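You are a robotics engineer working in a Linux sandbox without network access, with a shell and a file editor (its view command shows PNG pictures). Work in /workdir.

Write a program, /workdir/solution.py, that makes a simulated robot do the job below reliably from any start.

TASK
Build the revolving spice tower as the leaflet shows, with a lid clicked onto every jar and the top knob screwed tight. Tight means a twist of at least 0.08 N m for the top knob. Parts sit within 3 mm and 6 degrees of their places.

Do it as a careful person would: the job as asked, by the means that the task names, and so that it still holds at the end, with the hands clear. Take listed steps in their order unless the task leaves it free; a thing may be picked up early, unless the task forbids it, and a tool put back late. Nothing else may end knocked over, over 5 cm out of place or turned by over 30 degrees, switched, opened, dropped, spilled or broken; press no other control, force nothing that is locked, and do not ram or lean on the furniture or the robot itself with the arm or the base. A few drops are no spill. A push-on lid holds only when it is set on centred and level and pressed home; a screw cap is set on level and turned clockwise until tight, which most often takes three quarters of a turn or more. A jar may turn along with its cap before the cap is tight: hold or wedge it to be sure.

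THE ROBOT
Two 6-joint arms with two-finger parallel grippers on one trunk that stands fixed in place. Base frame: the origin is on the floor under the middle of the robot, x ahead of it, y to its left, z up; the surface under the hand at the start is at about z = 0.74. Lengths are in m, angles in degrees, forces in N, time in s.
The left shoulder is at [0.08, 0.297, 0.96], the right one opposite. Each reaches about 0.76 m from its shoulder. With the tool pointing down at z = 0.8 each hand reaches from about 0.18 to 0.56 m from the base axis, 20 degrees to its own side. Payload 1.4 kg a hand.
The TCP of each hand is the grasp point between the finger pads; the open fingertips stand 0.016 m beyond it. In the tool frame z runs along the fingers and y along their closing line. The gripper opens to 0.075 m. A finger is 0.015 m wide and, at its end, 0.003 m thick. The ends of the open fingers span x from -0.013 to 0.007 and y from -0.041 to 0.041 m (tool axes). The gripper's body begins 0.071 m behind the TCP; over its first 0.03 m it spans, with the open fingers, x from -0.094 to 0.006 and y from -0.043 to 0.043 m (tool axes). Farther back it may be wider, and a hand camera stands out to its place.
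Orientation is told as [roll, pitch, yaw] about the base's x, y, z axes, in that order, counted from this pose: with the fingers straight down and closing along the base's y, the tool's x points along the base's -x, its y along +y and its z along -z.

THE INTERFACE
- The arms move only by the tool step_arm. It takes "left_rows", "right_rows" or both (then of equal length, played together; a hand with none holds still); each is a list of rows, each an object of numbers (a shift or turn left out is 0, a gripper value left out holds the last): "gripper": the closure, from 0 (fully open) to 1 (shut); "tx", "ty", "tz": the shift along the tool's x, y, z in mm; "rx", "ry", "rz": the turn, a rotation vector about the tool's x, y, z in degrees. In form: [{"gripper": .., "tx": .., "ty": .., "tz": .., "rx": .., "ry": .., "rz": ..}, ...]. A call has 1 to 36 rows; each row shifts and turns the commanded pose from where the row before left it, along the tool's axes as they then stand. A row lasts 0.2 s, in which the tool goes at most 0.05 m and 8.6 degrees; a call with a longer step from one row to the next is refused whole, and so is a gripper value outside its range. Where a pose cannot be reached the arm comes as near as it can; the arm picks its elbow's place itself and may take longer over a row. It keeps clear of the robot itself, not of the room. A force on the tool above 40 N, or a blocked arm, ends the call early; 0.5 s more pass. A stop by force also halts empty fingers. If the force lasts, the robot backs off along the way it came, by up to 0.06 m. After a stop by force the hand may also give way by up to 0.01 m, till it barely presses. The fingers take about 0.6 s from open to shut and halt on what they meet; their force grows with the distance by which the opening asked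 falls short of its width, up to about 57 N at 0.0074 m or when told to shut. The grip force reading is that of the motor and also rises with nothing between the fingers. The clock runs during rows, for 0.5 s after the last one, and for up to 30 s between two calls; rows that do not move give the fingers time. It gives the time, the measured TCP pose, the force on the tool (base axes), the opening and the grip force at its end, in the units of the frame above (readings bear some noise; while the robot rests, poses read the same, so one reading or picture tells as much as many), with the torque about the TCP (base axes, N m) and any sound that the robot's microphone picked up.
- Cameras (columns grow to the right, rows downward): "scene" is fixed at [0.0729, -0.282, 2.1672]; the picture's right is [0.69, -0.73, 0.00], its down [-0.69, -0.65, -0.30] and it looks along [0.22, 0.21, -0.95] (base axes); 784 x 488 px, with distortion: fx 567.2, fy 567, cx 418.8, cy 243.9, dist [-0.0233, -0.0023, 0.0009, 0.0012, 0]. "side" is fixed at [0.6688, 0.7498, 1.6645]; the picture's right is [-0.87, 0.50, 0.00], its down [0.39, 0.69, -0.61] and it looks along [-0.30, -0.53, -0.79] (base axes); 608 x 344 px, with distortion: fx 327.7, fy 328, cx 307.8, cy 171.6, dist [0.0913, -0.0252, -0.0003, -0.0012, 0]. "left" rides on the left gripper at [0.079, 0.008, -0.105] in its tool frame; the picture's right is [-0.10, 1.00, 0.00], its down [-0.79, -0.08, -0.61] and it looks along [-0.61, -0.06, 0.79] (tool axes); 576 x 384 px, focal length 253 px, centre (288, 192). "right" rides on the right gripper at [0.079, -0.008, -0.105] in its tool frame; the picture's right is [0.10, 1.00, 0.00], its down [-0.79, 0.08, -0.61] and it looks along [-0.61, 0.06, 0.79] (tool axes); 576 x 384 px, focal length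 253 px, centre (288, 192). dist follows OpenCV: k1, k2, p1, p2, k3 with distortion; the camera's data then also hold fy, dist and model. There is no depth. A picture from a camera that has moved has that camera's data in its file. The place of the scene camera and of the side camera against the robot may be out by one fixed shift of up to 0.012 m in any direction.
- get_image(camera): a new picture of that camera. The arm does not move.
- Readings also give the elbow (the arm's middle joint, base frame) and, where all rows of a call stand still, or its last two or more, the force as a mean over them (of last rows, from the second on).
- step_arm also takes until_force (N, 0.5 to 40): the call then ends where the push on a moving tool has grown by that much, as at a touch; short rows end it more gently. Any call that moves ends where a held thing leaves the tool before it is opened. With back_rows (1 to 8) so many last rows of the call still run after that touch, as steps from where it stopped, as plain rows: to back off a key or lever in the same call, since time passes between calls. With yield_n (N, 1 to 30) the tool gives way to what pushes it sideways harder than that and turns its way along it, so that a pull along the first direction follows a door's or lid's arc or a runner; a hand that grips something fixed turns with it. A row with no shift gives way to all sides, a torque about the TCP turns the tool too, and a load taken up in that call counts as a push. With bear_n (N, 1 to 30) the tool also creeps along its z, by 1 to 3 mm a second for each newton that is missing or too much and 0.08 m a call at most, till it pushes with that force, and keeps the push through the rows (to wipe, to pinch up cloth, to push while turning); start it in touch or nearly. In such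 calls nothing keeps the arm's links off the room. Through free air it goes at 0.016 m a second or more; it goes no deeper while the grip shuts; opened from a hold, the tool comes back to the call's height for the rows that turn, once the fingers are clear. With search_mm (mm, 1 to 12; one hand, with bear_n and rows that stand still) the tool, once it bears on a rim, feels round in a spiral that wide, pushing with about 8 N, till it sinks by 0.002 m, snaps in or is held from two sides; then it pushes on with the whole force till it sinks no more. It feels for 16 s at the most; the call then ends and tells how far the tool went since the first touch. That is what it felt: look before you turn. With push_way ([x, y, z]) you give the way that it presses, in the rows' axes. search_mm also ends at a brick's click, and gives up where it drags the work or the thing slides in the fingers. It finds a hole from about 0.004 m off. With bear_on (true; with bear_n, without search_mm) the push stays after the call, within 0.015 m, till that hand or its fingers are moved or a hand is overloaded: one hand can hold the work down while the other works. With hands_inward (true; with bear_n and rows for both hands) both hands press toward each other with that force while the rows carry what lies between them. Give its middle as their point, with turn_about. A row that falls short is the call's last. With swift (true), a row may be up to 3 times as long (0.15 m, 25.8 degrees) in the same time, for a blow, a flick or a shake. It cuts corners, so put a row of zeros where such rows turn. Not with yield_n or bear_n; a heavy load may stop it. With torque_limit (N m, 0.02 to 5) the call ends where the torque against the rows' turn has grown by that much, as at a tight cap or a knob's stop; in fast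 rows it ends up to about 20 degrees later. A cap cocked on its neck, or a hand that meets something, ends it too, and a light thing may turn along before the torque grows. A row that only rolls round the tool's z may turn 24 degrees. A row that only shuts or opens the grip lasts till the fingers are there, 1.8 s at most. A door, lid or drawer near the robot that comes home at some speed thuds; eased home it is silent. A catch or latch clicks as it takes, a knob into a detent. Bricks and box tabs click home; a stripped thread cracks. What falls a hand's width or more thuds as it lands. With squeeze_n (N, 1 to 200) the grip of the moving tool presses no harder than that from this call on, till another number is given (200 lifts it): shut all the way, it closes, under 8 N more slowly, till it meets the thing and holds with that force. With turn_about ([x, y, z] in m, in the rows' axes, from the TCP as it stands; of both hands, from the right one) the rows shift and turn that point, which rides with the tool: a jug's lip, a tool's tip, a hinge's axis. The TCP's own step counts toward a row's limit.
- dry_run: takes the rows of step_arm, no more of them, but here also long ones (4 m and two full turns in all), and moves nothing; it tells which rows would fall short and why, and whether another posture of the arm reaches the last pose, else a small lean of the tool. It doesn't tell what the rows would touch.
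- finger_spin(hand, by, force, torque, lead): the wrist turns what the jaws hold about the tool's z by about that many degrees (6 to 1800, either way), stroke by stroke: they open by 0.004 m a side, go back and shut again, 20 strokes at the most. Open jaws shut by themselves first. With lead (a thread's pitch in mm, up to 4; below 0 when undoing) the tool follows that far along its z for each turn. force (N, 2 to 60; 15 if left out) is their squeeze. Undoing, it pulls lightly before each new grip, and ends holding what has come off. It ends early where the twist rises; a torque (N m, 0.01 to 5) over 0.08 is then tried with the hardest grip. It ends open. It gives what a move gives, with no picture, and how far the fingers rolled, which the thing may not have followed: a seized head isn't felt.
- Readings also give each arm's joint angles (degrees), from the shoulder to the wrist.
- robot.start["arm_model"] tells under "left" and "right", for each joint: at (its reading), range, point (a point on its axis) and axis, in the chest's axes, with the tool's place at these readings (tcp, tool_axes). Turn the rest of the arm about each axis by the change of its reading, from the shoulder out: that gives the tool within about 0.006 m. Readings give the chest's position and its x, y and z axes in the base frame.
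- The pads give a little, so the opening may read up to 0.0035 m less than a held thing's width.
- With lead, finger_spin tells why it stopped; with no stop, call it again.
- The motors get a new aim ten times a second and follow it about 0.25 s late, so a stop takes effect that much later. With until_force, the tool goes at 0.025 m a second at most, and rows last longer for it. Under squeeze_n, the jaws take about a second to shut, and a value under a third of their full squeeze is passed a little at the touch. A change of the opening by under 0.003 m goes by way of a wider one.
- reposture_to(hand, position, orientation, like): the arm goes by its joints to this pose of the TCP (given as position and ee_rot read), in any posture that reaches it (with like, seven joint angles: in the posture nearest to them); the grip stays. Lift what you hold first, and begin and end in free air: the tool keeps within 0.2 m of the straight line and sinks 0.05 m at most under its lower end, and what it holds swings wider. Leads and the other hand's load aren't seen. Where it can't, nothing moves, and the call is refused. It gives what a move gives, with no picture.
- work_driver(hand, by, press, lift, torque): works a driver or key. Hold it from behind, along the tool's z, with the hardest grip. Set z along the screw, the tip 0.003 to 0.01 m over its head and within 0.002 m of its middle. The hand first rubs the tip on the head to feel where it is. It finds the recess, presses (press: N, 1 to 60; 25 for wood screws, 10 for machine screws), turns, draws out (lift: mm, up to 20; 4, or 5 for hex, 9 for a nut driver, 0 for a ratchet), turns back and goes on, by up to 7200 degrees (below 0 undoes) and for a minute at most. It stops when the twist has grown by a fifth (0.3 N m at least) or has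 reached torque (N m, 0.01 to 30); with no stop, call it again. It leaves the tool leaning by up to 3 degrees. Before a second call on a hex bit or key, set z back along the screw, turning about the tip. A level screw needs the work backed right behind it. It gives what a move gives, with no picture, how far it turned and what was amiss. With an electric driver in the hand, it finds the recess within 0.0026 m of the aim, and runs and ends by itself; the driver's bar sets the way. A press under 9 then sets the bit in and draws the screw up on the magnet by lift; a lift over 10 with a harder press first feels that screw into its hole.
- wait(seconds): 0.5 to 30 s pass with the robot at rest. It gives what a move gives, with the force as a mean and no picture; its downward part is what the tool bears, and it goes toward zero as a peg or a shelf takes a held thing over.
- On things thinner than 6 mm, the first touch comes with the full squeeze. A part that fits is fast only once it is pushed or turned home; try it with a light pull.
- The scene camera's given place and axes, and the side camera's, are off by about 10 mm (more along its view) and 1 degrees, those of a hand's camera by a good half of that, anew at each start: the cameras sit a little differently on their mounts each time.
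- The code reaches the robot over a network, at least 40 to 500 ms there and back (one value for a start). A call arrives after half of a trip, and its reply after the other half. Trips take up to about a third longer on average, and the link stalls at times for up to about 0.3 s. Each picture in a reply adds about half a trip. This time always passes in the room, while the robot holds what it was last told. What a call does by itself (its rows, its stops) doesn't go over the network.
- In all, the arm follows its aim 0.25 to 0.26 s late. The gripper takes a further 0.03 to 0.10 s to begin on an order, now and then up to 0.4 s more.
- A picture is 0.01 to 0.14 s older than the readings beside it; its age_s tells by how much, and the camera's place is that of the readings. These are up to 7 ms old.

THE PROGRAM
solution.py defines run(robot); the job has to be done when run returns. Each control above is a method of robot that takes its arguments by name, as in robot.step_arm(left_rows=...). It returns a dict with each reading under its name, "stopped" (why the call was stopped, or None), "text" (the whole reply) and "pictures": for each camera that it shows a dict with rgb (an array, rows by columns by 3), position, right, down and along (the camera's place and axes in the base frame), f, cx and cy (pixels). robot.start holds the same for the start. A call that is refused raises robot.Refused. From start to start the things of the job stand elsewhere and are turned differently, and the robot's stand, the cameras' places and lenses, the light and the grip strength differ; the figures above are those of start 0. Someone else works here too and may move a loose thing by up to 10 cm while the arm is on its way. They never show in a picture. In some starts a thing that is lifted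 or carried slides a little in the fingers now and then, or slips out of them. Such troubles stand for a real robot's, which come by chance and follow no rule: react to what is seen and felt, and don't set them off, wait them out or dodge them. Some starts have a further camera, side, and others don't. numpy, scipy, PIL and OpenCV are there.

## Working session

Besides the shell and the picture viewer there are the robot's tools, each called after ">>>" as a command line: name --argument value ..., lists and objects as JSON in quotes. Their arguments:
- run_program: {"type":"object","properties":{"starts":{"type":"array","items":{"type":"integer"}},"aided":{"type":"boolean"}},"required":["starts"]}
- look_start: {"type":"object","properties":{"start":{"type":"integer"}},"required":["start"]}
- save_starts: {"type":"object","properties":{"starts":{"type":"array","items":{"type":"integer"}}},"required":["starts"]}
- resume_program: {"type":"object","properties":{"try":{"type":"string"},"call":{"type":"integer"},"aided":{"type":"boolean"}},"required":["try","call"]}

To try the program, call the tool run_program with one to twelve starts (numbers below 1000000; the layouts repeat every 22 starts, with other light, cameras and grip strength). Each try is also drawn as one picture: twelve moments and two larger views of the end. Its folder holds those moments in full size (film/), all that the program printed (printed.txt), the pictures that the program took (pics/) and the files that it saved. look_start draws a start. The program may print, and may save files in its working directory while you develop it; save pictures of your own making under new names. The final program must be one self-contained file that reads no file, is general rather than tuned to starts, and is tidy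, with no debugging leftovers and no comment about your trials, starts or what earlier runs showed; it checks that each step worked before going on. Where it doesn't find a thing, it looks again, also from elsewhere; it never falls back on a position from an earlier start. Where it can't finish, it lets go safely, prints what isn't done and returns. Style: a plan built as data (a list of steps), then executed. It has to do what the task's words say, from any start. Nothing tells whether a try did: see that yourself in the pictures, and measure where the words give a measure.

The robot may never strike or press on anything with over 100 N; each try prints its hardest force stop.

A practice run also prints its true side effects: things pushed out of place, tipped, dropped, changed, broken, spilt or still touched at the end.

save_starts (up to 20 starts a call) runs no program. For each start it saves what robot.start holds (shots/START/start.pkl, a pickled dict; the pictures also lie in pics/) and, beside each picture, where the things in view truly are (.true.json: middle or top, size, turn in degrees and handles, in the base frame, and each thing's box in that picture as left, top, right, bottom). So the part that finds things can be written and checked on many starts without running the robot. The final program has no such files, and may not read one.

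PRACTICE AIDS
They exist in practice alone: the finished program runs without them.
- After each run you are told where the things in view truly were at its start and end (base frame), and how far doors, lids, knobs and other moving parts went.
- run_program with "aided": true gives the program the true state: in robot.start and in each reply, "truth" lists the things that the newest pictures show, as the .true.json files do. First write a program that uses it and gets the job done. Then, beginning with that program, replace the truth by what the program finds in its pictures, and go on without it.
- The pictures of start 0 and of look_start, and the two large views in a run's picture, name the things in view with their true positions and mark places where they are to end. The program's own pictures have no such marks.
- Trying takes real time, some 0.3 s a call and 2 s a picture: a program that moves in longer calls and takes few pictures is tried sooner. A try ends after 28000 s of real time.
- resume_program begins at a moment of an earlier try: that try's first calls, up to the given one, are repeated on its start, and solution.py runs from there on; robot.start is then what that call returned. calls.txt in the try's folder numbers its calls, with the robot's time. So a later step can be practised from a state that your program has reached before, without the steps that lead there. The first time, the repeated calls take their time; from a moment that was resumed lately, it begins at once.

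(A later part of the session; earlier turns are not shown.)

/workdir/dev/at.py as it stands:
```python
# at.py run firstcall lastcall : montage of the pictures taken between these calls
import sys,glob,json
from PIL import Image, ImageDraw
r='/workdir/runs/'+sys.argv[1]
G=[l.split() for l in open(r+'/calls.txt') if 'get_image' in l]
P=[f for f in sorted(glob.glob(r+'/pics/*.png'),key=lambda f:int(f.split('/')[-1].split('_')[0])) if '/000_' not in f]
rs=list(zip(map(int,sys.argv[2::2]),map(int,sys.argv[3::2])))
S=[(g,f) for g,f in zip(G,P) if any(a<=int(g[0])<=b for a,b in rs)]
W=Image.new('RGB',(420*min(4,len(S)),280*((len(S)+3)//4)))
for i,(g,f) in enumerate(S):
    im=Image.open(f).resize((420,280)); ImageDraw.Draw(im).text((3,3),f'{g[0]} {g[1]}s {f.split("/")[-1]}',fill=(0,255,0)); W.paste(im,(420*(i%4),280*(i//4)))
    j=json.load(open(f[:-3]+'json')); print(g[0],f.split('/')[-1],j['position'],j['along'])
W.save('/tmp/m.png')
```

View /tmp/m.png

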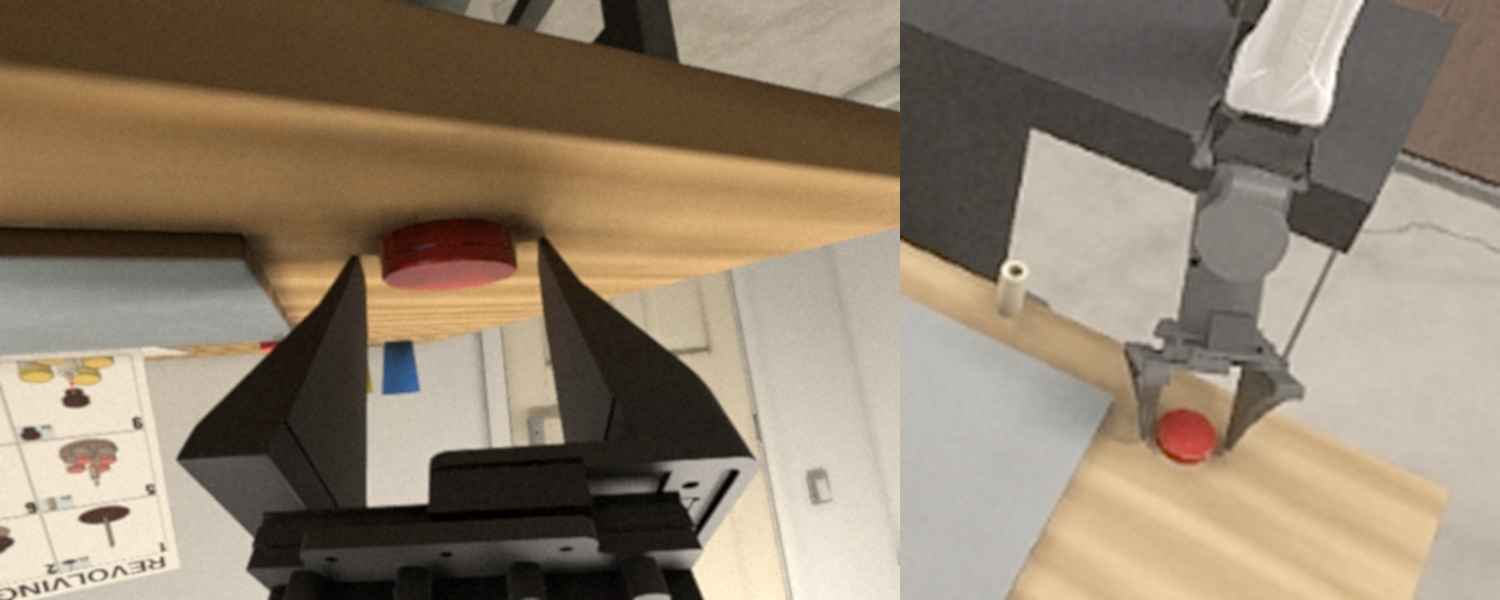

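```bash
cd /workdir; cmp solution.py runs/035_start226/solution.py && echo same
```

```text
same
```

>>> run_program --starts '[238,239,240,241,242,243,244,245,246,247]' --aided false

```text
start 238: the program ran to its end; ended at 1596 s after 768 calls; force stops 0; side effects: none; picture: runs/037_start238/film.png
truly, at the start (base frame, m): spice tower foot middle [0.49, -0.06, 0.838], turned -90.0 degrees; large carousel middle [0.528, 0.125, 0.764], turned -90.0 degrees; large spice jar middle [0.289, -0.046, 0.772], turned -94.0 degrees; large spice jar middle [0.345, 0.299, 0.776], turned -52.0 degrees; large spice jar middle [0.261, 0.212, 0.761], turned 84.0 degrees; large spice jar middle [0.472, 0.391, 0.767], turned 52.0 degrees; small carousel middle [0.528, -0.245, 0.78], turned -90.0 degrees; small spice jar middle [0.321, -0.112, 0.772], turned -46.0 degrees; small spice jar middle [0.26, 0.038, 0.758], turned 86.0 degrees; small spice jar middle [0.488, -0.498, 0.763], turned -68.0 degrees; small spice jar middle [0.337, -0.342, 0.772], turned 47.0 degrees; spacer tube middle [0.374, -0.128, 0.776], turned 40.0 degrees; large spice jar lid middle [0.465, 0.277, 0.755], turned 29.0 degrees; large spice jar lid middle [0.592, 0.375, 0.746], turned 106.0 degrees; large spice jar lid middle [0.717, 0.219, 0.746], turned -56.0 degrees; large spice jar lid middle [0.578, 0.282, 0.755], turned -90.0 degrees
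truly, at the end (base frame, m): spice tower foot middle [0.489, -0.061, 0.838], turned -90.0 degrees; large carousel middle [0.489, -0.061, 0.782], turned -162.0 degrees; large spice jar middle [0.529, -0.082, 0.798], turned 125.0 degrees; large spice jar middle [0.448, -0.04, 0.798], turned -145.0 degrees; large spice jar middle [0.468, -0.101, 0.798], turned -5.0 degrees; large spice jar middle [0.51, -0.019, 0.798], turned -71.0 degrees; small carousel middle [0.489, -0.061, 0.883], turned -21.0 degrees; small spice jar middle [0.471, -0.022, 0.879], turned -158.0 degrees; small spice jar middle [0.527, -0.044, 0.879], turned 99.0 degrees; small spice jar middle [0.45, -0.078, 0.879], turned -24.0 degrees; small spice jar middle [0.505, -0.099, 0.879], turned 157.0 degrees; spacer tube middle [0.489, -0.061, 0.824], turned 54.0 degrees; large spice jar lid middle [0.51, -0.019, 0.825], turned -87.0 degrees; large spice jar lid middle [0.468, -0.101, 0.825], turned 162.0 degrees; large spice jar lid middle [0.448, -0.04, 0.825], turned -61.0 degrees; large spice jar lid middle [0.529, -0.082, 0.825], turned 63.0 degrees
The spice tower is built.

start 239: the program ran to its end; ended at 1550 s after 708 calls; force stops 0; side effects: none; picture: runs/037_start239/film.png
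truly, at the start (base frame, m): spice tower foot middle [0.54, -0.06, 0.838], turned -90.0 degrees; large carousel middle [0.578, 0.125, 0.764], turned -90.0 degrees; large spice jar middle [0.429, 0.07, 0.776], turned 171.0 degrees; large spice jar middle [0.423, 0.154, 0.776], turned 121.0 degrees; large spice jar middle [0.41, -0.018, 0.776], turned 73.0 degrees; large spice jar middle [0.327, 0.109, 0.767], turned -162.0 degrees; small carousel middle [0.546, -0.267, 0.78], turned 78.0 degrees; small spice jar middle [0.369, -0.402, 0.772], turned -162.0 degrees; small spice jar middle [0.551, -0.475, 0.763], turned 140.0 degrees; small spice jar middle [0.437, -0.486, 0.763], turned 56.0 degrees; small spice jar middle [0.31, -0.184, 0.758], turned -94.0 degrees; spacer tube middle [0.343, 0.039, 0.767], turned -8.0 degrees; large spice jar lid middle [0.639, 0.388, 0.746], turned -4.0 degrees; large spice jar lid middle [0.431, 0.288, 0.755], turned -104.0 degrees; large spice jar lid middle [0.757, 0.193, 0.746], turned -140.0 degrees; large spice jar lid middle [0.381, 0.366, 0.746], turned 50.0 degrees
truly, at the end (base frame, m): spice tower foot middle [0.538, -0.06, 0.838], turned -91.0 degrees; large carousel middle [0.538, -0.06, 0.782], turned -158.0 degrees; large spice jar middle [0.496, -0.042, 0.798], turned 99.0 degrees; large spice jar middle [0.556, -0.018, 0.798], turned 29.0 degrees; large spice jar middle [0.52, -0.102, 0.798], turned 89.0 degrees; large spice jar middle [0.58, -0.078, 0.798], turned -74.0 degrees; small carousel middle [0.538, -0.06, 0.883], turned 68.0 degrees; small spice jar middle [0.576, -0.044, 0.879], turned 57.0 degrees; small spice jar middle [0.521, -0.022, 0.879], turned 98.0 degrees; small spice jar middle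 [0.499, -0.077, 0.879], turned 99.0 degrees; small spice jar middle [0.554, -0.099, 0.879], turned -80.0 degrees; spacer tube middle [0.538, -0.06, 0.824], turned -43.0 degrees; large spice jar lid middle [0.52, -0.102, 0.825], turned 52.0 degrees; large spice jar lid middle [0.58, -0.078, 0.825], turned 53.0 degrees; large spice jar lid middle [0.496, -0.042, 0.825], turned -156.0 degrees; large spice jar lid middle [0.556, -0.018, 0.825], turned -77.0 degrees
The spice tower is built.

start 240: the program ran to its end; ended at 1511 s after 731 calls; force stops 0; side effects: none; picture: runs/037_start240/film.png
truly, at the start (base frame, m): spice tower foot middle [0.507, -0.032, 0.838], turned 179.0 degrees; large carousel middle [0.579, 0.146, 0.764], turned -10.0 degrees; large spice jar middle [0.339, 0.032, 0.772], turned -129.0 degrees; large spice jar middle [0.419, 0.195, 0.776], turned 128.0 degrees; large spice jar middle [0.469, 0.416, 0.767], turned 89.0 degrees; large spice jar middle [0.373, 0.305, 0.776], turned 167.0 degrees; small carousel middle [0.578, -0.245, 0.78], turned -90.0 degrees; small spice jar middle [0.378, -0.174, 0.772], turned -60.0 degrees; small spice jar middle [0.527, -0.488, 0.763], turned -51.0 degrees; small spice jar middle [0.503, -0.37, 0.772], turned -7.0 degrees; small spice jar middle [0.325, -0.248, 0.763], turned 27.0 degrees; spacer tube middle [0.325, 0.273, 0.75], turned -90.0 degrees; large spice jar lid middle [0.602, 0.393, 0.746], turned -152.0 degrees; large spice jar lid middle [0.344, 0.129, 0.752], turned 89.0 degrees; large spice jar lid middle [0.756, 0.331, 0.746], turned 78.0 degrees; large spice jar lid middle [0.544, 0.288, 0.755], turned 156.0 degrees
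truly, at the end (base frame, m): spice tower foot middle [0.506, -0.033, 0.838], turned 179.0 degrees; large carousel middle [0.505, -0.033, 0.782], turned -70.0 degrees; large spice jar middle [0.486, -0.075, 0.798], turned -19.0 degrees; large spice jar middle [0.464, -0.014, 0.798], turned 50.0 degrees; large spice jar middle [0.524, 0.009, 0.798], turned -33.0 degrees; large spice jar middle [0.547, -0.052, 0.798], turned -33.0 degrees; small carousel middle [0.505, -0.033, 0.883], turned -22.0 degrees; small spice jar middle [0.521, -0.072, 0.879], turned 22.0 degrees; small spice jar middle [0.544, -0.017, 0.879], turned 168.0 degrees; small spice jar middle [0.489, 0.005, 0.879], turned -71.0 degrees; small spice jar middle [0.466, -0.05, 0.879], turned 101.0 degrees; spacer tube middle [0.506, -0.033, 0.824], turned -67.0 degrees; large spice jar lid middle [0.547, -0.052, 0.825], turned -4.0 degrees; large spice jar lid middle [0.524, 0.009, 0.825], turned 5.0 degrees; large spice jar lid middle [0.464, -0.014, 0.825], turned 51.0 degrees; large spice jar lid middle [0.486, -0.075, 0.825], turned -140.0 degrees
The spice tower is built.

start 241: the program ran to its end; ended at 1779 s after 758 calls; force stops 0; side effects: none; picture: runs/037_start241/film.png
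truly, at the start (base frame, m): spice tower foot middle [0.54, -0.06, 0.838], turned -90.0 degrees; large carousel middle [0.578, 0.125, 0.764], turned -90.0 degrees; large spice jar middle [0.335, 0.157, 0.771], turned -149.0 degrees; large spice jar middle [0.337, 0.031, 0.767], turned -117.0 degrees; large spice jar middle [0.434, 0.115, 0.776], turned 66.0 degrees; large spice jar middle [0.488, 0.249, 0.776], turned 2.0 degrees; small carousel middle [0.578, -0.245, 0.78], turned -90.0 degrees; small spice jar middle [0.319, -0.16, 0.763], turned -99.0 degrees; small spice jar middle [0.409, -0.501, 0.763], turned -91.0 degrees; small spice jar middle [0.655, -0.512, 0.763], turned 156.0 degrees; small spice jar middle [0.438, -0.315, 0.772], turned -40.0 degrees; spacer tube middle [0.37, -0.173, 0.776], turned 106.0 degrees; large spice jar lid middle [0.72, 0.197, 0.746], turned 159.0 degrees; large spice jar lid middle [0.471, 0.327, 0.754], turned -150.0 degrees; large spice jar lid middle [0.45, 0.428, 0.746], turned 71.0 degrees; large spice jar lid middle [0.595, 0.27, 0.755], turned 129.0 degrees
truly, at the end (base frame, m): spice tower foot middle [0.539, -0.06, 0.838], turned -90.0 degrees; large carousel middle [0.539, -0.06, 0.782], turned 112.0 degrees; large spice jar middle [0.521, -0.103, 0.798], turned -41.0 degrees; large spice jar middle [0.557, -0.018, 0.798], turned 88.0 degrees; large spice jar middle [0.497, -0.042, 0.798], turned -2.0 degrees; large spice jar middle [0.581, -0.079, 0.798], turned 167.0 degrees; small carousel middle [0.539, -0.061, 0.883], turned -102.0 degrees; small spice jar middle [0.516, -0.026, 0.879], turned -99.0 degrees; small spice jar middle [0.504, -0.084, 0.879], turned -39.0 degrees; small spice jar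 middle [0.574, -0.037, 0.879], turned 32.0 degrees; small spice jar middle [0.563, -0.096, 0.879], turned 79.0 degrees; spacer tube middle [0.539, -0.06, 0.824], turned 61.0 degrees; large spice jar lid middle [0.557, -0.018, 0.825], turned 53.0 degrees; large spice jar lid middle [0.497, -0.042, 0.825], turned 127.0 degrees; large spice jar lid middle [0.521, -0.103, 0.825], turned 122.0 degrees; large spice jar lid middle [0.581, -0.079, 0.825], turned -73.0 degrees
The spice tower is built.

start 242: the program ran to its end; ended at 1716 s after 747 calls; force stops 0; side effects: none; picture: runs/037_start242/film.png
truly, at the start (base frame, m): spice tower foot middle [0.49, 0.09, 0.838], turned -90.0 degrees; large carousel middle [0.521, 0.269, 0.764], turned -2.0 degrees; large spice jar middle [0.281, 0.16, 0.767], turned -78.0 degrees; large spice jar middle [0.367, 0.369, 0.776], turned -16.0 degrees; large spice jar middle [0.276, 0.244, 0.767], turned -97.0 degrees; large spice jar middle [0.554, 0.519, 0.767], turned 14.0 degrees; small carousel middle [0.528, -0.095, 0.78], turned -90.0 degrees; small spice jar middle [0.5, -0.197, 0.772], turned 18.0 degrees; small spice jar middle [0.418, -0.106, 0.772], turned 117.0 degrees; small spice jar middle [0.334, -0.088, 0.772], turned 115.0 degrees; small spice jar middle [0.713, -0.176, 0.763], turned 163.0 degrees; spacer tube middle [0.279, 0.082, 0.75], turned 89.0 degrees; large spice jar lid middle [0.366, 0.567, 0.746], turned -6.0 degrees; large spice jar lid middle [0.714, 0.42, 0.746], turned 68.0 degrees; large spice jar lid middle [0.28, 0.431, 0.746], turned -116.0 degrees; large spice jar lid middle [0.482, 0.387, 0.755], turned 102.0 degrees
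truly, at the end (base frame, m): spice tower foot middle [0.486, 0.081, 0.838], turned -89.0 degrees; large carousel middle [0.486, 0.081, 0.782], turned -144.0 degrees; large spice jar middle [0.494, 0.127, 0.798], turned 116.0 degrees; large spice jar middle [0.479, 0.036, 0.798], turned 54.0 degrees; large spice jar middle [0.441, 0.088, 0.798], turned -180.0 degrees; large spice jar middle [0.532, 0.074, 0.798], turned 160.0 degrees; small carousel middle [0.487, 0.081, 0.883], turned -82.0 degrees; small spice jar middle [0.521, 0.056, 0.879], turned 122.0 degrees; small spice jar middle [0.461, 0.047, 0.879], turned 137.0 degrees; small spice jar middle [0.454, 0.106, 0.879], turned 131.0 degrees; small spice jar middle [0.512, 0.114, 0.879], turned 19.0 degrees; spacer tube middle [0.486, 0.081, 0.824], turned 21.0 degrees; large spice jar lid middle [0.532, 0.074, 0.825], turned 119.0 degrees; large spice jar lid middle [0.494, 0.127, 0.825], turned -39.0 degrees; large spice jar lid middle [0.441, 0.088, 0.825], turned -102.0 degrees; large spice jar lid middle [0.479, 0.036, 0.825], turned 172.0 degrees
The spice tower is built.

start 243: the program ran to its end; ended at 2006 s after 822 calls; force stops 0; side effects: none; picture: runs/037_start243/film.png
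truly, at the start (base frame, m): spice tower foot middle [0.49, 0.09, 0.838], turned -90.0 degrees; large carousel middle [0.523, 0.302, 0.764], turned 84.0 degrees; large spice jar middle [0.258, 0.217, 0.761], turned 96.0 degrees; large spice jar middle [0.327, 0.073, 0.776], turned 114.0 degrees; large spice jar middle [0.283, 0.491, 0.767], turned 131.0 degrees; large spice jar middle [0.287, 0.367, 0.767], turned -94.0 degrees; small carousel middle [0.528, -0.095, 0.78], turned -90.0 degrees; small spice jar middle [0.521, -0.199, 0.772], turned 57.0 degrees; small spice jar middle [0.309, -0.333, 0.763], turned 14.0 degrees; small spice jar middle [0.259, -0.145, 0.758], turned 88.0 degrees; small spice jar middle [0.292, -0.022, 0.763], turned -62.0 degrees; spacer tube middle [0.278, -0.21, 0.767], turned -85.0 degrees; large spice jar lid middle [0.458, 0.538, 0.746], turned 98.0 degrees; large spice jar lid middle [0.627, 0.466, 0.751], turned 59.0 degrees; large spice jar lid middle [0.71, 0.363, 0.746], turned 159.0 degrees; large spice jar lid middle [0.361, 0.526, 0.746], turned -67.0 degrees
truly, at the end (base frame, m): spice tower foot middle [0.49, 0.09, 0.838], turned -91.0 degrees; large carousel middle [0.49, 0.091, 0.782], turned 6.0 degrees; large spice jar middle [0.518, 0.127, 0.798], turned 178.0 degrees; large spice jar middle [0.454, 0.12, 0.798], turned 121.0 degrees; large spice jar middle [0.461, 0.055, 0.798], turned 113.0 degrees; large spice jar middle [0.526, 0.062, 0.798], turned -22.0 degrees; small carousel middle [0.49, 0.091, 0.883], turned -97.0 degrees; small spice jar middle [0.457, 0.065, 0.879], turned 81.0 degrees; small spice jar middle [0.523, 0.116, 0.879], turned -67.0 degrees; small spice jar middle [0.516, 0.057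, 0.879], turned 92.0 degrees; small spice jar middle [0.464, 0.123, 0.879], turned -59.0 degrees; spacer tube middle [0.489, 0.091, 0.824], turned 2.0 degrees; large spice jar lid middle [0.526, 0.062, 0.825], turned -150.0 degrees; large spice jar lid middle [0.461, 0.055, 0.825], turned 88.0 degrees; large spice jar lid middle [0.454, 0.12, 0.825], turned 150.0 degrees; large spice jar lid middle [0.518, 0.127, 0.825], turned 128.0 degrees
The spice tower is built.

start 244: the program ran to its end; ended at 1769 s after 759 calls; force stops 0; side effects: none; picture: runs/037_start244/film.png
truly, at the start (base frame, m): spice tower foot middle [0.569, 0.034, 0.838], turned -109.0 degrees; large carousel middle [0.578, 0.225, 0.764], turned -90.0 degrees; large spice jar middle [0.333, 0.079, 0.767], turned 122.0 degrees; large spice jar middle [0.424, 0.156, 0.776], turned 93.0 degrees; large spice jar middle [0.643, 0.47, 0.767], turned 83.0 degrees; large spice jar middle [0.794, 0.344, 0.767], turned 65.0 degrees; small carousel middle [0.556, -0.149, 0.78], turned 10.0 degrees; small spice jar middle [0.341, -0.386, 0.763], turned -82.0 degrees; small spice jar middle [0.549, -0.431, 0.763], turned -148.0 degrees; small spice jar middle [0.431, -0.425, 0.763], turned -92.0 degrees; small spice jar middle [0.734, -0.318, 0.763], turned -10.0 degrees; spacer tube middle [0.318, -0.118, 0.767], turned 178.0 degrees; large spice jar lid middle [0.413, 0.437, 0.752], turned 90.0 degrees; large spice jar lid middle [0.421, 0.226, 0.755], turned -176.0 degrees; large spice jar lid middle [0.331, 0.418, 0.746], turned 155.0 degrees; large spice jar lid middle [0.438, 0.348, 0.755], turned 18.0 degrees
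truly, at the end (base frame, m): spice tower foot middle [0.568, 0.034, 0.838], turned -110.0 degrees; large carousel middle [0.568, 0.034, 0.782], turned -84.0 degrees; large spice jar middle [0.539, -0.002, 0.798], turned -150.0 degrees; large spice jar middle [0.532, 0.063, 0.798], turned 79.0 degrees; large spice jar middle [0.603, 0.005, 0.798], turned -160.0 degrees; large spice jar middle [0.596, 0.07, 0.798], turned -66.0 degrees; small carousel middle [0.568, 0.034, 0.883], turned -7.0 degrees; small spice jar middle [0.602, 0.059, 0.879], turned 166.0 degrees; small spice jar middle [0.542, 0.066, 0.879], turned 176.0 degrees; small spice jar middle [0.535, 0.007, 0.879], turned -45.0 degrees; small spice jar middle [0.594, 0.0, 0.879], turned 115.0 degrees; spacer tube middle [0.568, 0.034, 0.824], turned -127.0 degrees; large spice jar lid middle [0.539, -0.002, 0.825], turned 89.0 degrees; large spice jar lid middle [0.603, 0.005, 0.825], turned -20.0 degrees; large spice jar lid middle [0.532, 0.063, 0.825], turned 139.0 degrees; large spice jar lid middle [0.596, 0.07, 0.825], turned -116.0 degrees
The spice tower is built.

start 245: the program ran to its end; ended at 1737 s after 759 calls; force stops 0; side effects: none; picture: runs/037_start245/film.png
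truly, at the start (base frame, m): spice tower foot middle [0.44, 0.04, 0.838], turned -90.0 degrees; large carousel middle [0.478, 0.225, 0.764], turned -90.0 degrees; large spice jar middle [0.214, 0.055, 0.767], turned 84.0 degrees; large spice jar middle [0.226, 0.2, 0.767], turned 85.0 degrees; large spice jar middle [0.238, 0.288, 0.772], turned -128.0 degrees; large spice jar middle [0.342, 0.214, 0.776], turned -26.0 degrees; small carousel middle [0.478, -0.145, 0.78], turned -90.0 degrees; small spice jar middle [0.23, -0.081, 0.763], turned 168.0 degrees; small spice jar middle [0.317, 0.079, 0.772], turned 82.0 degrees; small spice jar middle [0.311, -0.403, 0.763], turned 0.0 degrees; small spice jar middle [0.503, -0.266, 0.772], turned -83.0 degrees; spacer tube middle [0.232, -0.14, 0.767], turned -151.0 degrees; large spice jar lid middle [0.639, 0.319, 0.746], turned -28.0 degrees; large spice jar lid middle [0.225, 0.377, 0.746], turned 43.0 degrees; large spice jar lid middle [0.456, 0.502, 0.746], turned -61.0 degrees; large spice jar lid middle [0.495, 0.368, 0.755], turned -145.0 degrees
truly, at the end (base frame, m): spice tower foot middle [0.44, 0.04, 0.838], turned -90.0 degrees; large carousel middle [0.44, 0.039, 0.782], turned 2.0 degrees; large spice jar middle [0.406, 0.071, 0.798], turned -92.0 degrees; large spice jar middle [0.408, 0.005, 0.798], turned 43.0 degrees; large spice jar middle [0.472, 0.073, 0.798], turned -21.0 degrees; small carousel middle [0.441, 0.039, 0.883], turned -166.0 degrees; small spice jar middle [0.477, 0.018, 0.879], turned -126.0 degrees; small spice jar middle [0.462, 0.076, 0.879], turned 0.0 degrees; small spice jar middle [0.42, 0.003, 0.879], turned 108.0 degrees; small spice jar middle [0.405, 0.061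, 0.879], turned -124.0 degrees; spacer tube middle [0.44, 0.04, 0.824], turned -96.0 degrees; large spice jar lid middle [0.472, 0.073, 0.825], turned -159.0 degrees; large spice jar lid middle [0.408, 0.005, 0.825], turned 16.0 degrees; large spice jar lid middle [0.406, 0.071, 0.825], turned -135.0 degrees; large spice jar lid middle [0.474, 0.008, 0.825], turned -15.0 degrees; small spice jar lid middle [0.462, 0.076, 0.901], turned -139.0 degrees
The spice tower is built.

start 246: the program ran to its end; ended at 1709 s after 779 calls; force stops 0; side effects: none; picture: runs/037_start246/film.png
truly, at the start (base frame, m): spice tower foot middle [0.56, -0.026, 0.838], turned 158.0 degrees; large carousel middle [0.578, 0.175, 0.764], turned -90.0 degrees; large spice jar middle [0.335, 0.022, 0.767], turned 37.0 degrees; large spice jar middle [0.323, 0.114, 0.767], turned 1.0 degrees; large spice jar middle [0.317, 0.23, 0.767], turned 40.0 degrees; large spice jar middle [0.419, 0.429, 0.767], turned -158.0 degrees; small carousel middle [0.578, -0.195, 0.78], turned -90.0 degrees; small spice jar middle [0.339, -0.156, 0.767], turned 109.0 degrees; small spice jar middle [0.328, -0.227, 0.763], turned 31.0 degrees; small spice jar middle [0.405, -0.488, 0.763], turned 38.0 degrees; small spice jar middle [0.546, -0.472, 0.763], turned -106.0 degrees; spacer tube middle [0.471, -0.21, 0.776], turned -1.0 degrees; large spice jar lid middle [0.435, 0.122, 0.755], turned 0.0 degrees; large spice jar lid middle [0.57, 0.424, 0.746], turned 2.0 degrees; large spice jar lid middle [0.432, 0.229, 0.755], turned -100.0 degrees; large spice jar lid middle [0.401, 0.31, 0.755], turned 157.0 degrees
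truly, at the end (base frame, m): spice tower foot middle [0.558, -0.026, 0.838], turned 156.0 degrees; large carousel middle [0.558, -0.026, 0.782], turned -159.0 degrees; large spice jar middle [0.576, 0.016, 0.798], turned -129.0 degrees; large spice jar middle [0.516, -0.007, 0.798], turned -85.0 degrees; large spice jar middle [0.599, -0.045, 0.798], turned 136.0 degrees; large spice jar middle [0.539, -0.068, 0.798], turned -117.0 degrees; small carousel middle [0.557, -0.026, 0.883], turned -23.0 degrees; small spice jar middle [0.541, 0.013, 0.879], turned 5.0 degrees; small spice jar middle [0.518, -0.041, 0.879], turned 110.0 degrees; small spice jar middle [0.573, -0.065, 0.879], turned 168.0 degrees; small spice jar middle [0.596, -0.01, 0.879], turned 119.0 degrees; spacer tube middle [0.558, -0.026, 0.824], turned -17.0 degrees; large spice jar lid middle [0.576, 0.016, 0.825], turned -91.0 degrees; large spice jar lid middle [0.539, -0.068, 0.825], turned 52.0 degrees; large spice jar lid middle [0.516, -0.007, 0.825], turned -117.0 degrees; large spice jar lid middle [0.599, -0.045, 0.825], turned -47.0 degrees
The spice tower is built.

start 247: the program ran to its end; ended at 2043 s after 1102 calls; force stops 0; side effects: none; picture: runs/037_start247/film.png
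truly, at the start (base frame, m): spice tower foot middle [0.54, -0.01, 0.838], turned -90.0 degrees; large carousel middle [0.578, 0.175, 0.764], turned -90.0 degrees; large spice jar middle [0.338, -0.092, 0.772], turned -75.0 degrees; large spice jar middle [0.419, 0.016, 0.776], turned 3.0 degrees; large spice jar middle [0.563, 0.341, 0.776], turned -49.0 degrees; large spice jar middle [0.462, 0.191, 0.776], turned 80.0 degrees; small carousel middle [0.578, -0.195, 0.78], turned -90.0 degrees; small spice jar middle [0.363, 0.045, 0.772], turned 98.0 degrees; small spice jar middle [0.46, -0.2, 0.772], turned -34.0 degrees; small spice jar middle [0.492, -0.322, 0.772], turned 107.0 degrees; small spice jar middle [0.766, -0.272, 0.763], turned 93.0 degrees; spacer tube middle [0.314, 0.004, 0.767], turned -34.0 degrees; large spice jar lid middle [0.491, 0.289, 0.755], turned 178.0 degrees; large spice jar lid middle [0.317, 0.26, 0.746], turned -50.0 degrees; large spice jar lid middle [0.659, 0.315, 0.755], turned 60.0 degrees; large spice jar lid middle [0.522, 0.431, 0.746], turned -73.0 degrees
truly, at the end (base frame, m): spice tower foot middle [0.54, -0.009, 0.838], turned -90.0 degrees; large carousel middle [0.54, -0.01, 0.782], turned -113.0 degrees; large spice jar middle [0.557, -0.052, 0.798], turned 70.0 degrees; large spice jar middle [0.524, 0.034, 0.798], turned -32.0 degrees; large spice jar middle [0.582, 0.008, 0.798], turned 163.0 degrees; large spice jar middle [0.497, -0.026, 0.798], turned 61.0 degrees; small carousel middle [0.541, -0.01, 0.862], turned -96.0 degrees; small spice jar middle [0.51, 0.024, 0.862], turned 74.0 degrees; small spice jar middle [0.507, -0.036, 0.858], turned -16.0 degrees; small spice jar middle [0.567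, -0.043, 0.858], turned -124.0 degrees; small spice jar middle [0.573, 0.017, 0.858], turned -52.0 degrees; spacer tube middle [0.578, 0.114, 0.759], turned -27.0 degrees; large spice jar lid middle [0.497, -0.026, 0.825], turned -150.0 degrees; large spice jar lid middle [0.583, 0.007, 0.824], turned 81.0 degrees; large spice jar lid middle [0.524, 0.034, 0.825], turned -10.0 degrees; large spice jar lid middle [0.557, -0.052, 0.825], turned 17.0 degrees
Stopped: a yellow lid is not to be seen.
Not done: click the yellow lids on; screw the top knob tight.
```

```bash
cd /workdir; ls runs/037_start247/pics/*.png | xargs -n1 basename | sort -n | sed 's/.png//;s/_left/l/;s/_right/r/;s/_scene/S/' | tr '\n' ' '; echo; grep reposture runs/037_start247/calls.txt | cut -d' ' -f1,2 | tr '\n' ';'
```

```text
000l 000r 000S 000_side 007S 009l 012l 014l 017l 019l 021l 024l 026l 031r 034r 036r 039r 041r 043r 046r 048r 056r 061r 064r 067r 074r 077S 080r 085r 088r 103r 108r 113r 115r 126r 129r 137r 143l 148l 150l 160l 163l 171l 175l 178l 180l 182l 185S 188l 192l 195l 204l 210r 218r 221r 229r 237l 241l 243l 253l 256l 260l 262l 274l 281r 285r 287r 299r 302r 309r 315l 319l 321l 332l 337r 345r 350l 354l 356l 368l 371S 374l 378l 379S 381l 386l 391l 396l 410l 417r 420r 422r 425S 428r 434r 435S 437r 448r 452r 456r 459r 468r 473l 477l 479l 489l 492l 499l 504r 512r 515r 519r 521r 530r 533r 541r 544r 551r 554r 561r 564r 572r 575r 582r 585r 589r 591r 600r 604r 606r 608r 611S 615l 619l 621l 631l 636r 641r 643r 654r 657r 664r 667r 674r 678r 682r 684r 694r 697r 704r 707r 711r 714r 716r 722r 725S 728l 735l 741r 745r 747r 754r 762r 768r 775r 782r 788r 794r 802r 809r 812r 816r 818r 824r 830r 841r 844r 846r 848r 851S 862l 867r 869r 871r 874S 877r 879r 881r 884S 887l 889l 891l 893l 895l 897l 899l 901l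 906r 908r 910r 912r 914r 916r 918r 920r 923S 926l 928l 930l 932l 934l 936l 938l 940l 945r 947r 949r 951r 953r 955r 957r 959r 962S 965l 967l 969l 971l 973l 975l 977l 979l 984r 986r 988r 990r 992r 994r 996r 998r 1001S 1004l 1006l 1008l 1010l 1012l 1014l 1016l 1018l 1023r 1025r 1027r 1029r 1031r 1033r 1035r 1037r 1040S 1043l 1045l 1047l 1049l 1051l 1053l 1055l 1057l 1062r 1064r 1066r 1068r 1070r 1072r 1074r 1076r 1079S 1082l 1084l 1086l 1088l 1090l 1092l 1094l 1096l 1101r 1103r 1105r 1107r 1109r 1111r 1113r 1115r 1118S 1121l 1123l 1125l 1127l 1129l 1131l 1133l 1135l 1140r 1142r 1144r 1146r 1148r 1150r 1152r 1154r 1157S 
2 5.5;4 10.9;23 38.8;41 67.0;61 131.1;115 242.0;155 314.2;176 355.8;199 409.9;240 485.8;273 556.3;294 594.9;306 627.8;328 668.7;372 754.1;380 773.4;425 861.6;455 921.5;560 1103.2;583 1153.7;671 1315.9;685 1348.7;795 1527.7;810 1565.1;818 1584.4;828 1606.2;849 1638.7;867 1667.9;888 1701.1;906 1730.5;927 1764.1;945 1793.2;966 1826.8;984 1856.1;1005 1889.4;1023 1918.6;1044 1951.7;1062 1980.8;1083 2014.1;1101 2043.3;
```

View /workdir/runs/037_start247/film.png

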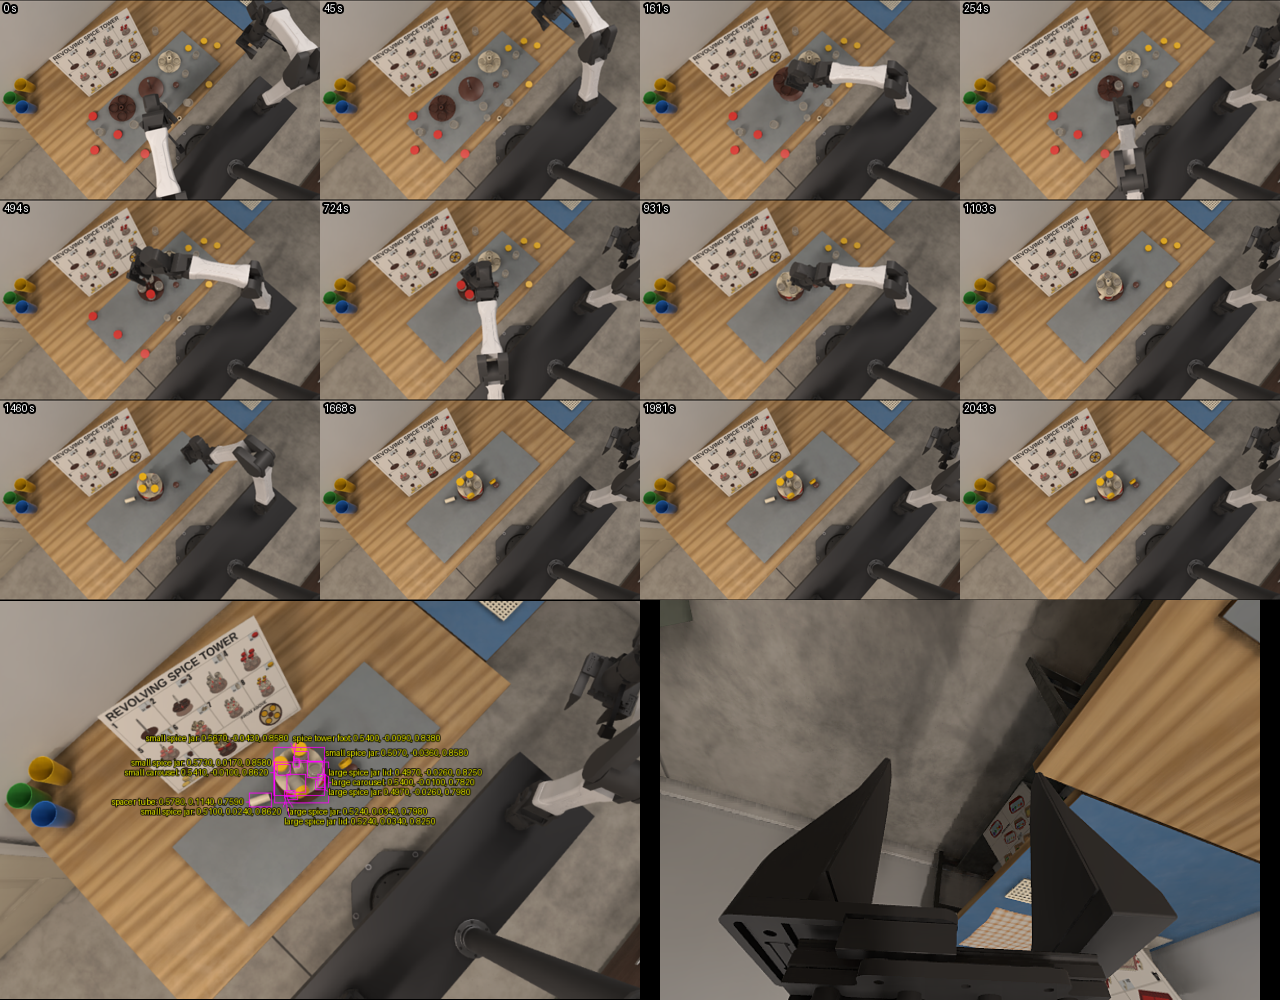

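```bash
cd /workdir; python3 dev/at.py 037_start247 330 402; sed -n '328,402p' runs/037_start247/calls.txt | awk '{printf "%s:%s:%s ", $1,$2,substr($4,1,1)} END{print ""}'
```

```text
332 374_left.png [0.2404, 0.1181, 0.8468] [0.5843, -0.8094, -0.0588]
336 378_left.png [0.24, 0.1183, 0.8467] [0.5955, -0.8015, -0.0537]
337 379_scene.png [0.2839, 0.1145, 1.8373] [0.1234, -0.1302, -0.9838]
339 381_left.png [0.4121, 0.0064, 0.9971] [0.9962, -0.0828, -0.0285]
344 386_left.png [0.4102, -0.0055, 0.9949] [0.9967, -0.0785, -0.021]
349 391_left.png [0.4112, -0.0034, 0.9948] [0.9966, -0.0814, -0.0181]
354 396_left.png [0.4126, -0.0057, 0.9954] [0.9961, -0.0861, -0.02]
367 410_left.png [0.4147, -0.0356, 0.9253] [0.9914, -0.1145, 0.0632]
374 417_right.png [0.3432, -0.0141, 1.0516] [0.8802, 0.0604, -0.4709]
376 420_right.png [0.3312, -0.1106, 1.0642] [0.6356, 0.4881, -0.5981]
378 422_right.png [0.4536, -0.2107, 1.0472] [0.454, 0.7703, -0.4477]
381 425_scene.png [0.2839, 0.1145, 1.8373] [0.1234, -0.1302, -0.9838]
384 428_right.png [0.4471, -0.2301, 0.8932] [0.9458, 0.3019, -0.1198]
390 434_right.png [0.4488, -0.2332, 0.8942] [0.9459, 0.305, -0.1102]
391 435_scene.png [0.2839, 0.1145, 1.8373] [0.1234, -0.1302, -0.9838]
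393 437_right.png [0.4261, -0.0964, 1.036] [0.8002, 0.5905, -0.1047]
328:668.7:r 329:668.8:g 330:680.1:s 331:681.1:s 332:681.1:g 333:683.8:s 334:684.9:s 335:687.3:s 336:687.3:g 337:687.9:g 338:692.9:s 339:692.9:g 340:695.2:s 341:697.0:s 342:697.9:s 343:699.7:s 344:699.8:g 345:702.1:s 346:703.9:s 347:704.8:s 348:706.6:s 349:706.7:g 350:709.0:s 351:710.8:s 352:711.8:s 353:713.6:s 354:713.6:g 355:716.0:s 356:717.7:s 357:721.1:s 358:724.5:s 359:725.8:s 360:728.7:s 361:731.7:s 362:734.7:s 363:737.7:s 364:738.6:s 365:739.6:s 366:741.6:s 367:741.6:g 368:743.8:s 369:744.7:s 370:752.6:s 371:753.3:s 372:754.1:r 373:761.1:s 374:761.2:g 375:763.6:s 376:763.7:g 377:766.1:s 378:766.2:g 379:772.6:s 380:773.4:r 381:773.5:g 382:786.0:s 383:786.9:s 384:787.0:g 385:789.7:s 386:790.8:s 387:792.4:s 388:793.4:s 389:795.8:s 390:795.8:g 391:796.5:g 392:801.2:s 393:801.3:g 394:804.0:s 395:805.8:s 396:809.1:s 397:812.5:s 398:813.8:s 399:816.8:s 400:818.4:s 401:819.6:s 402:820.5:s 
```

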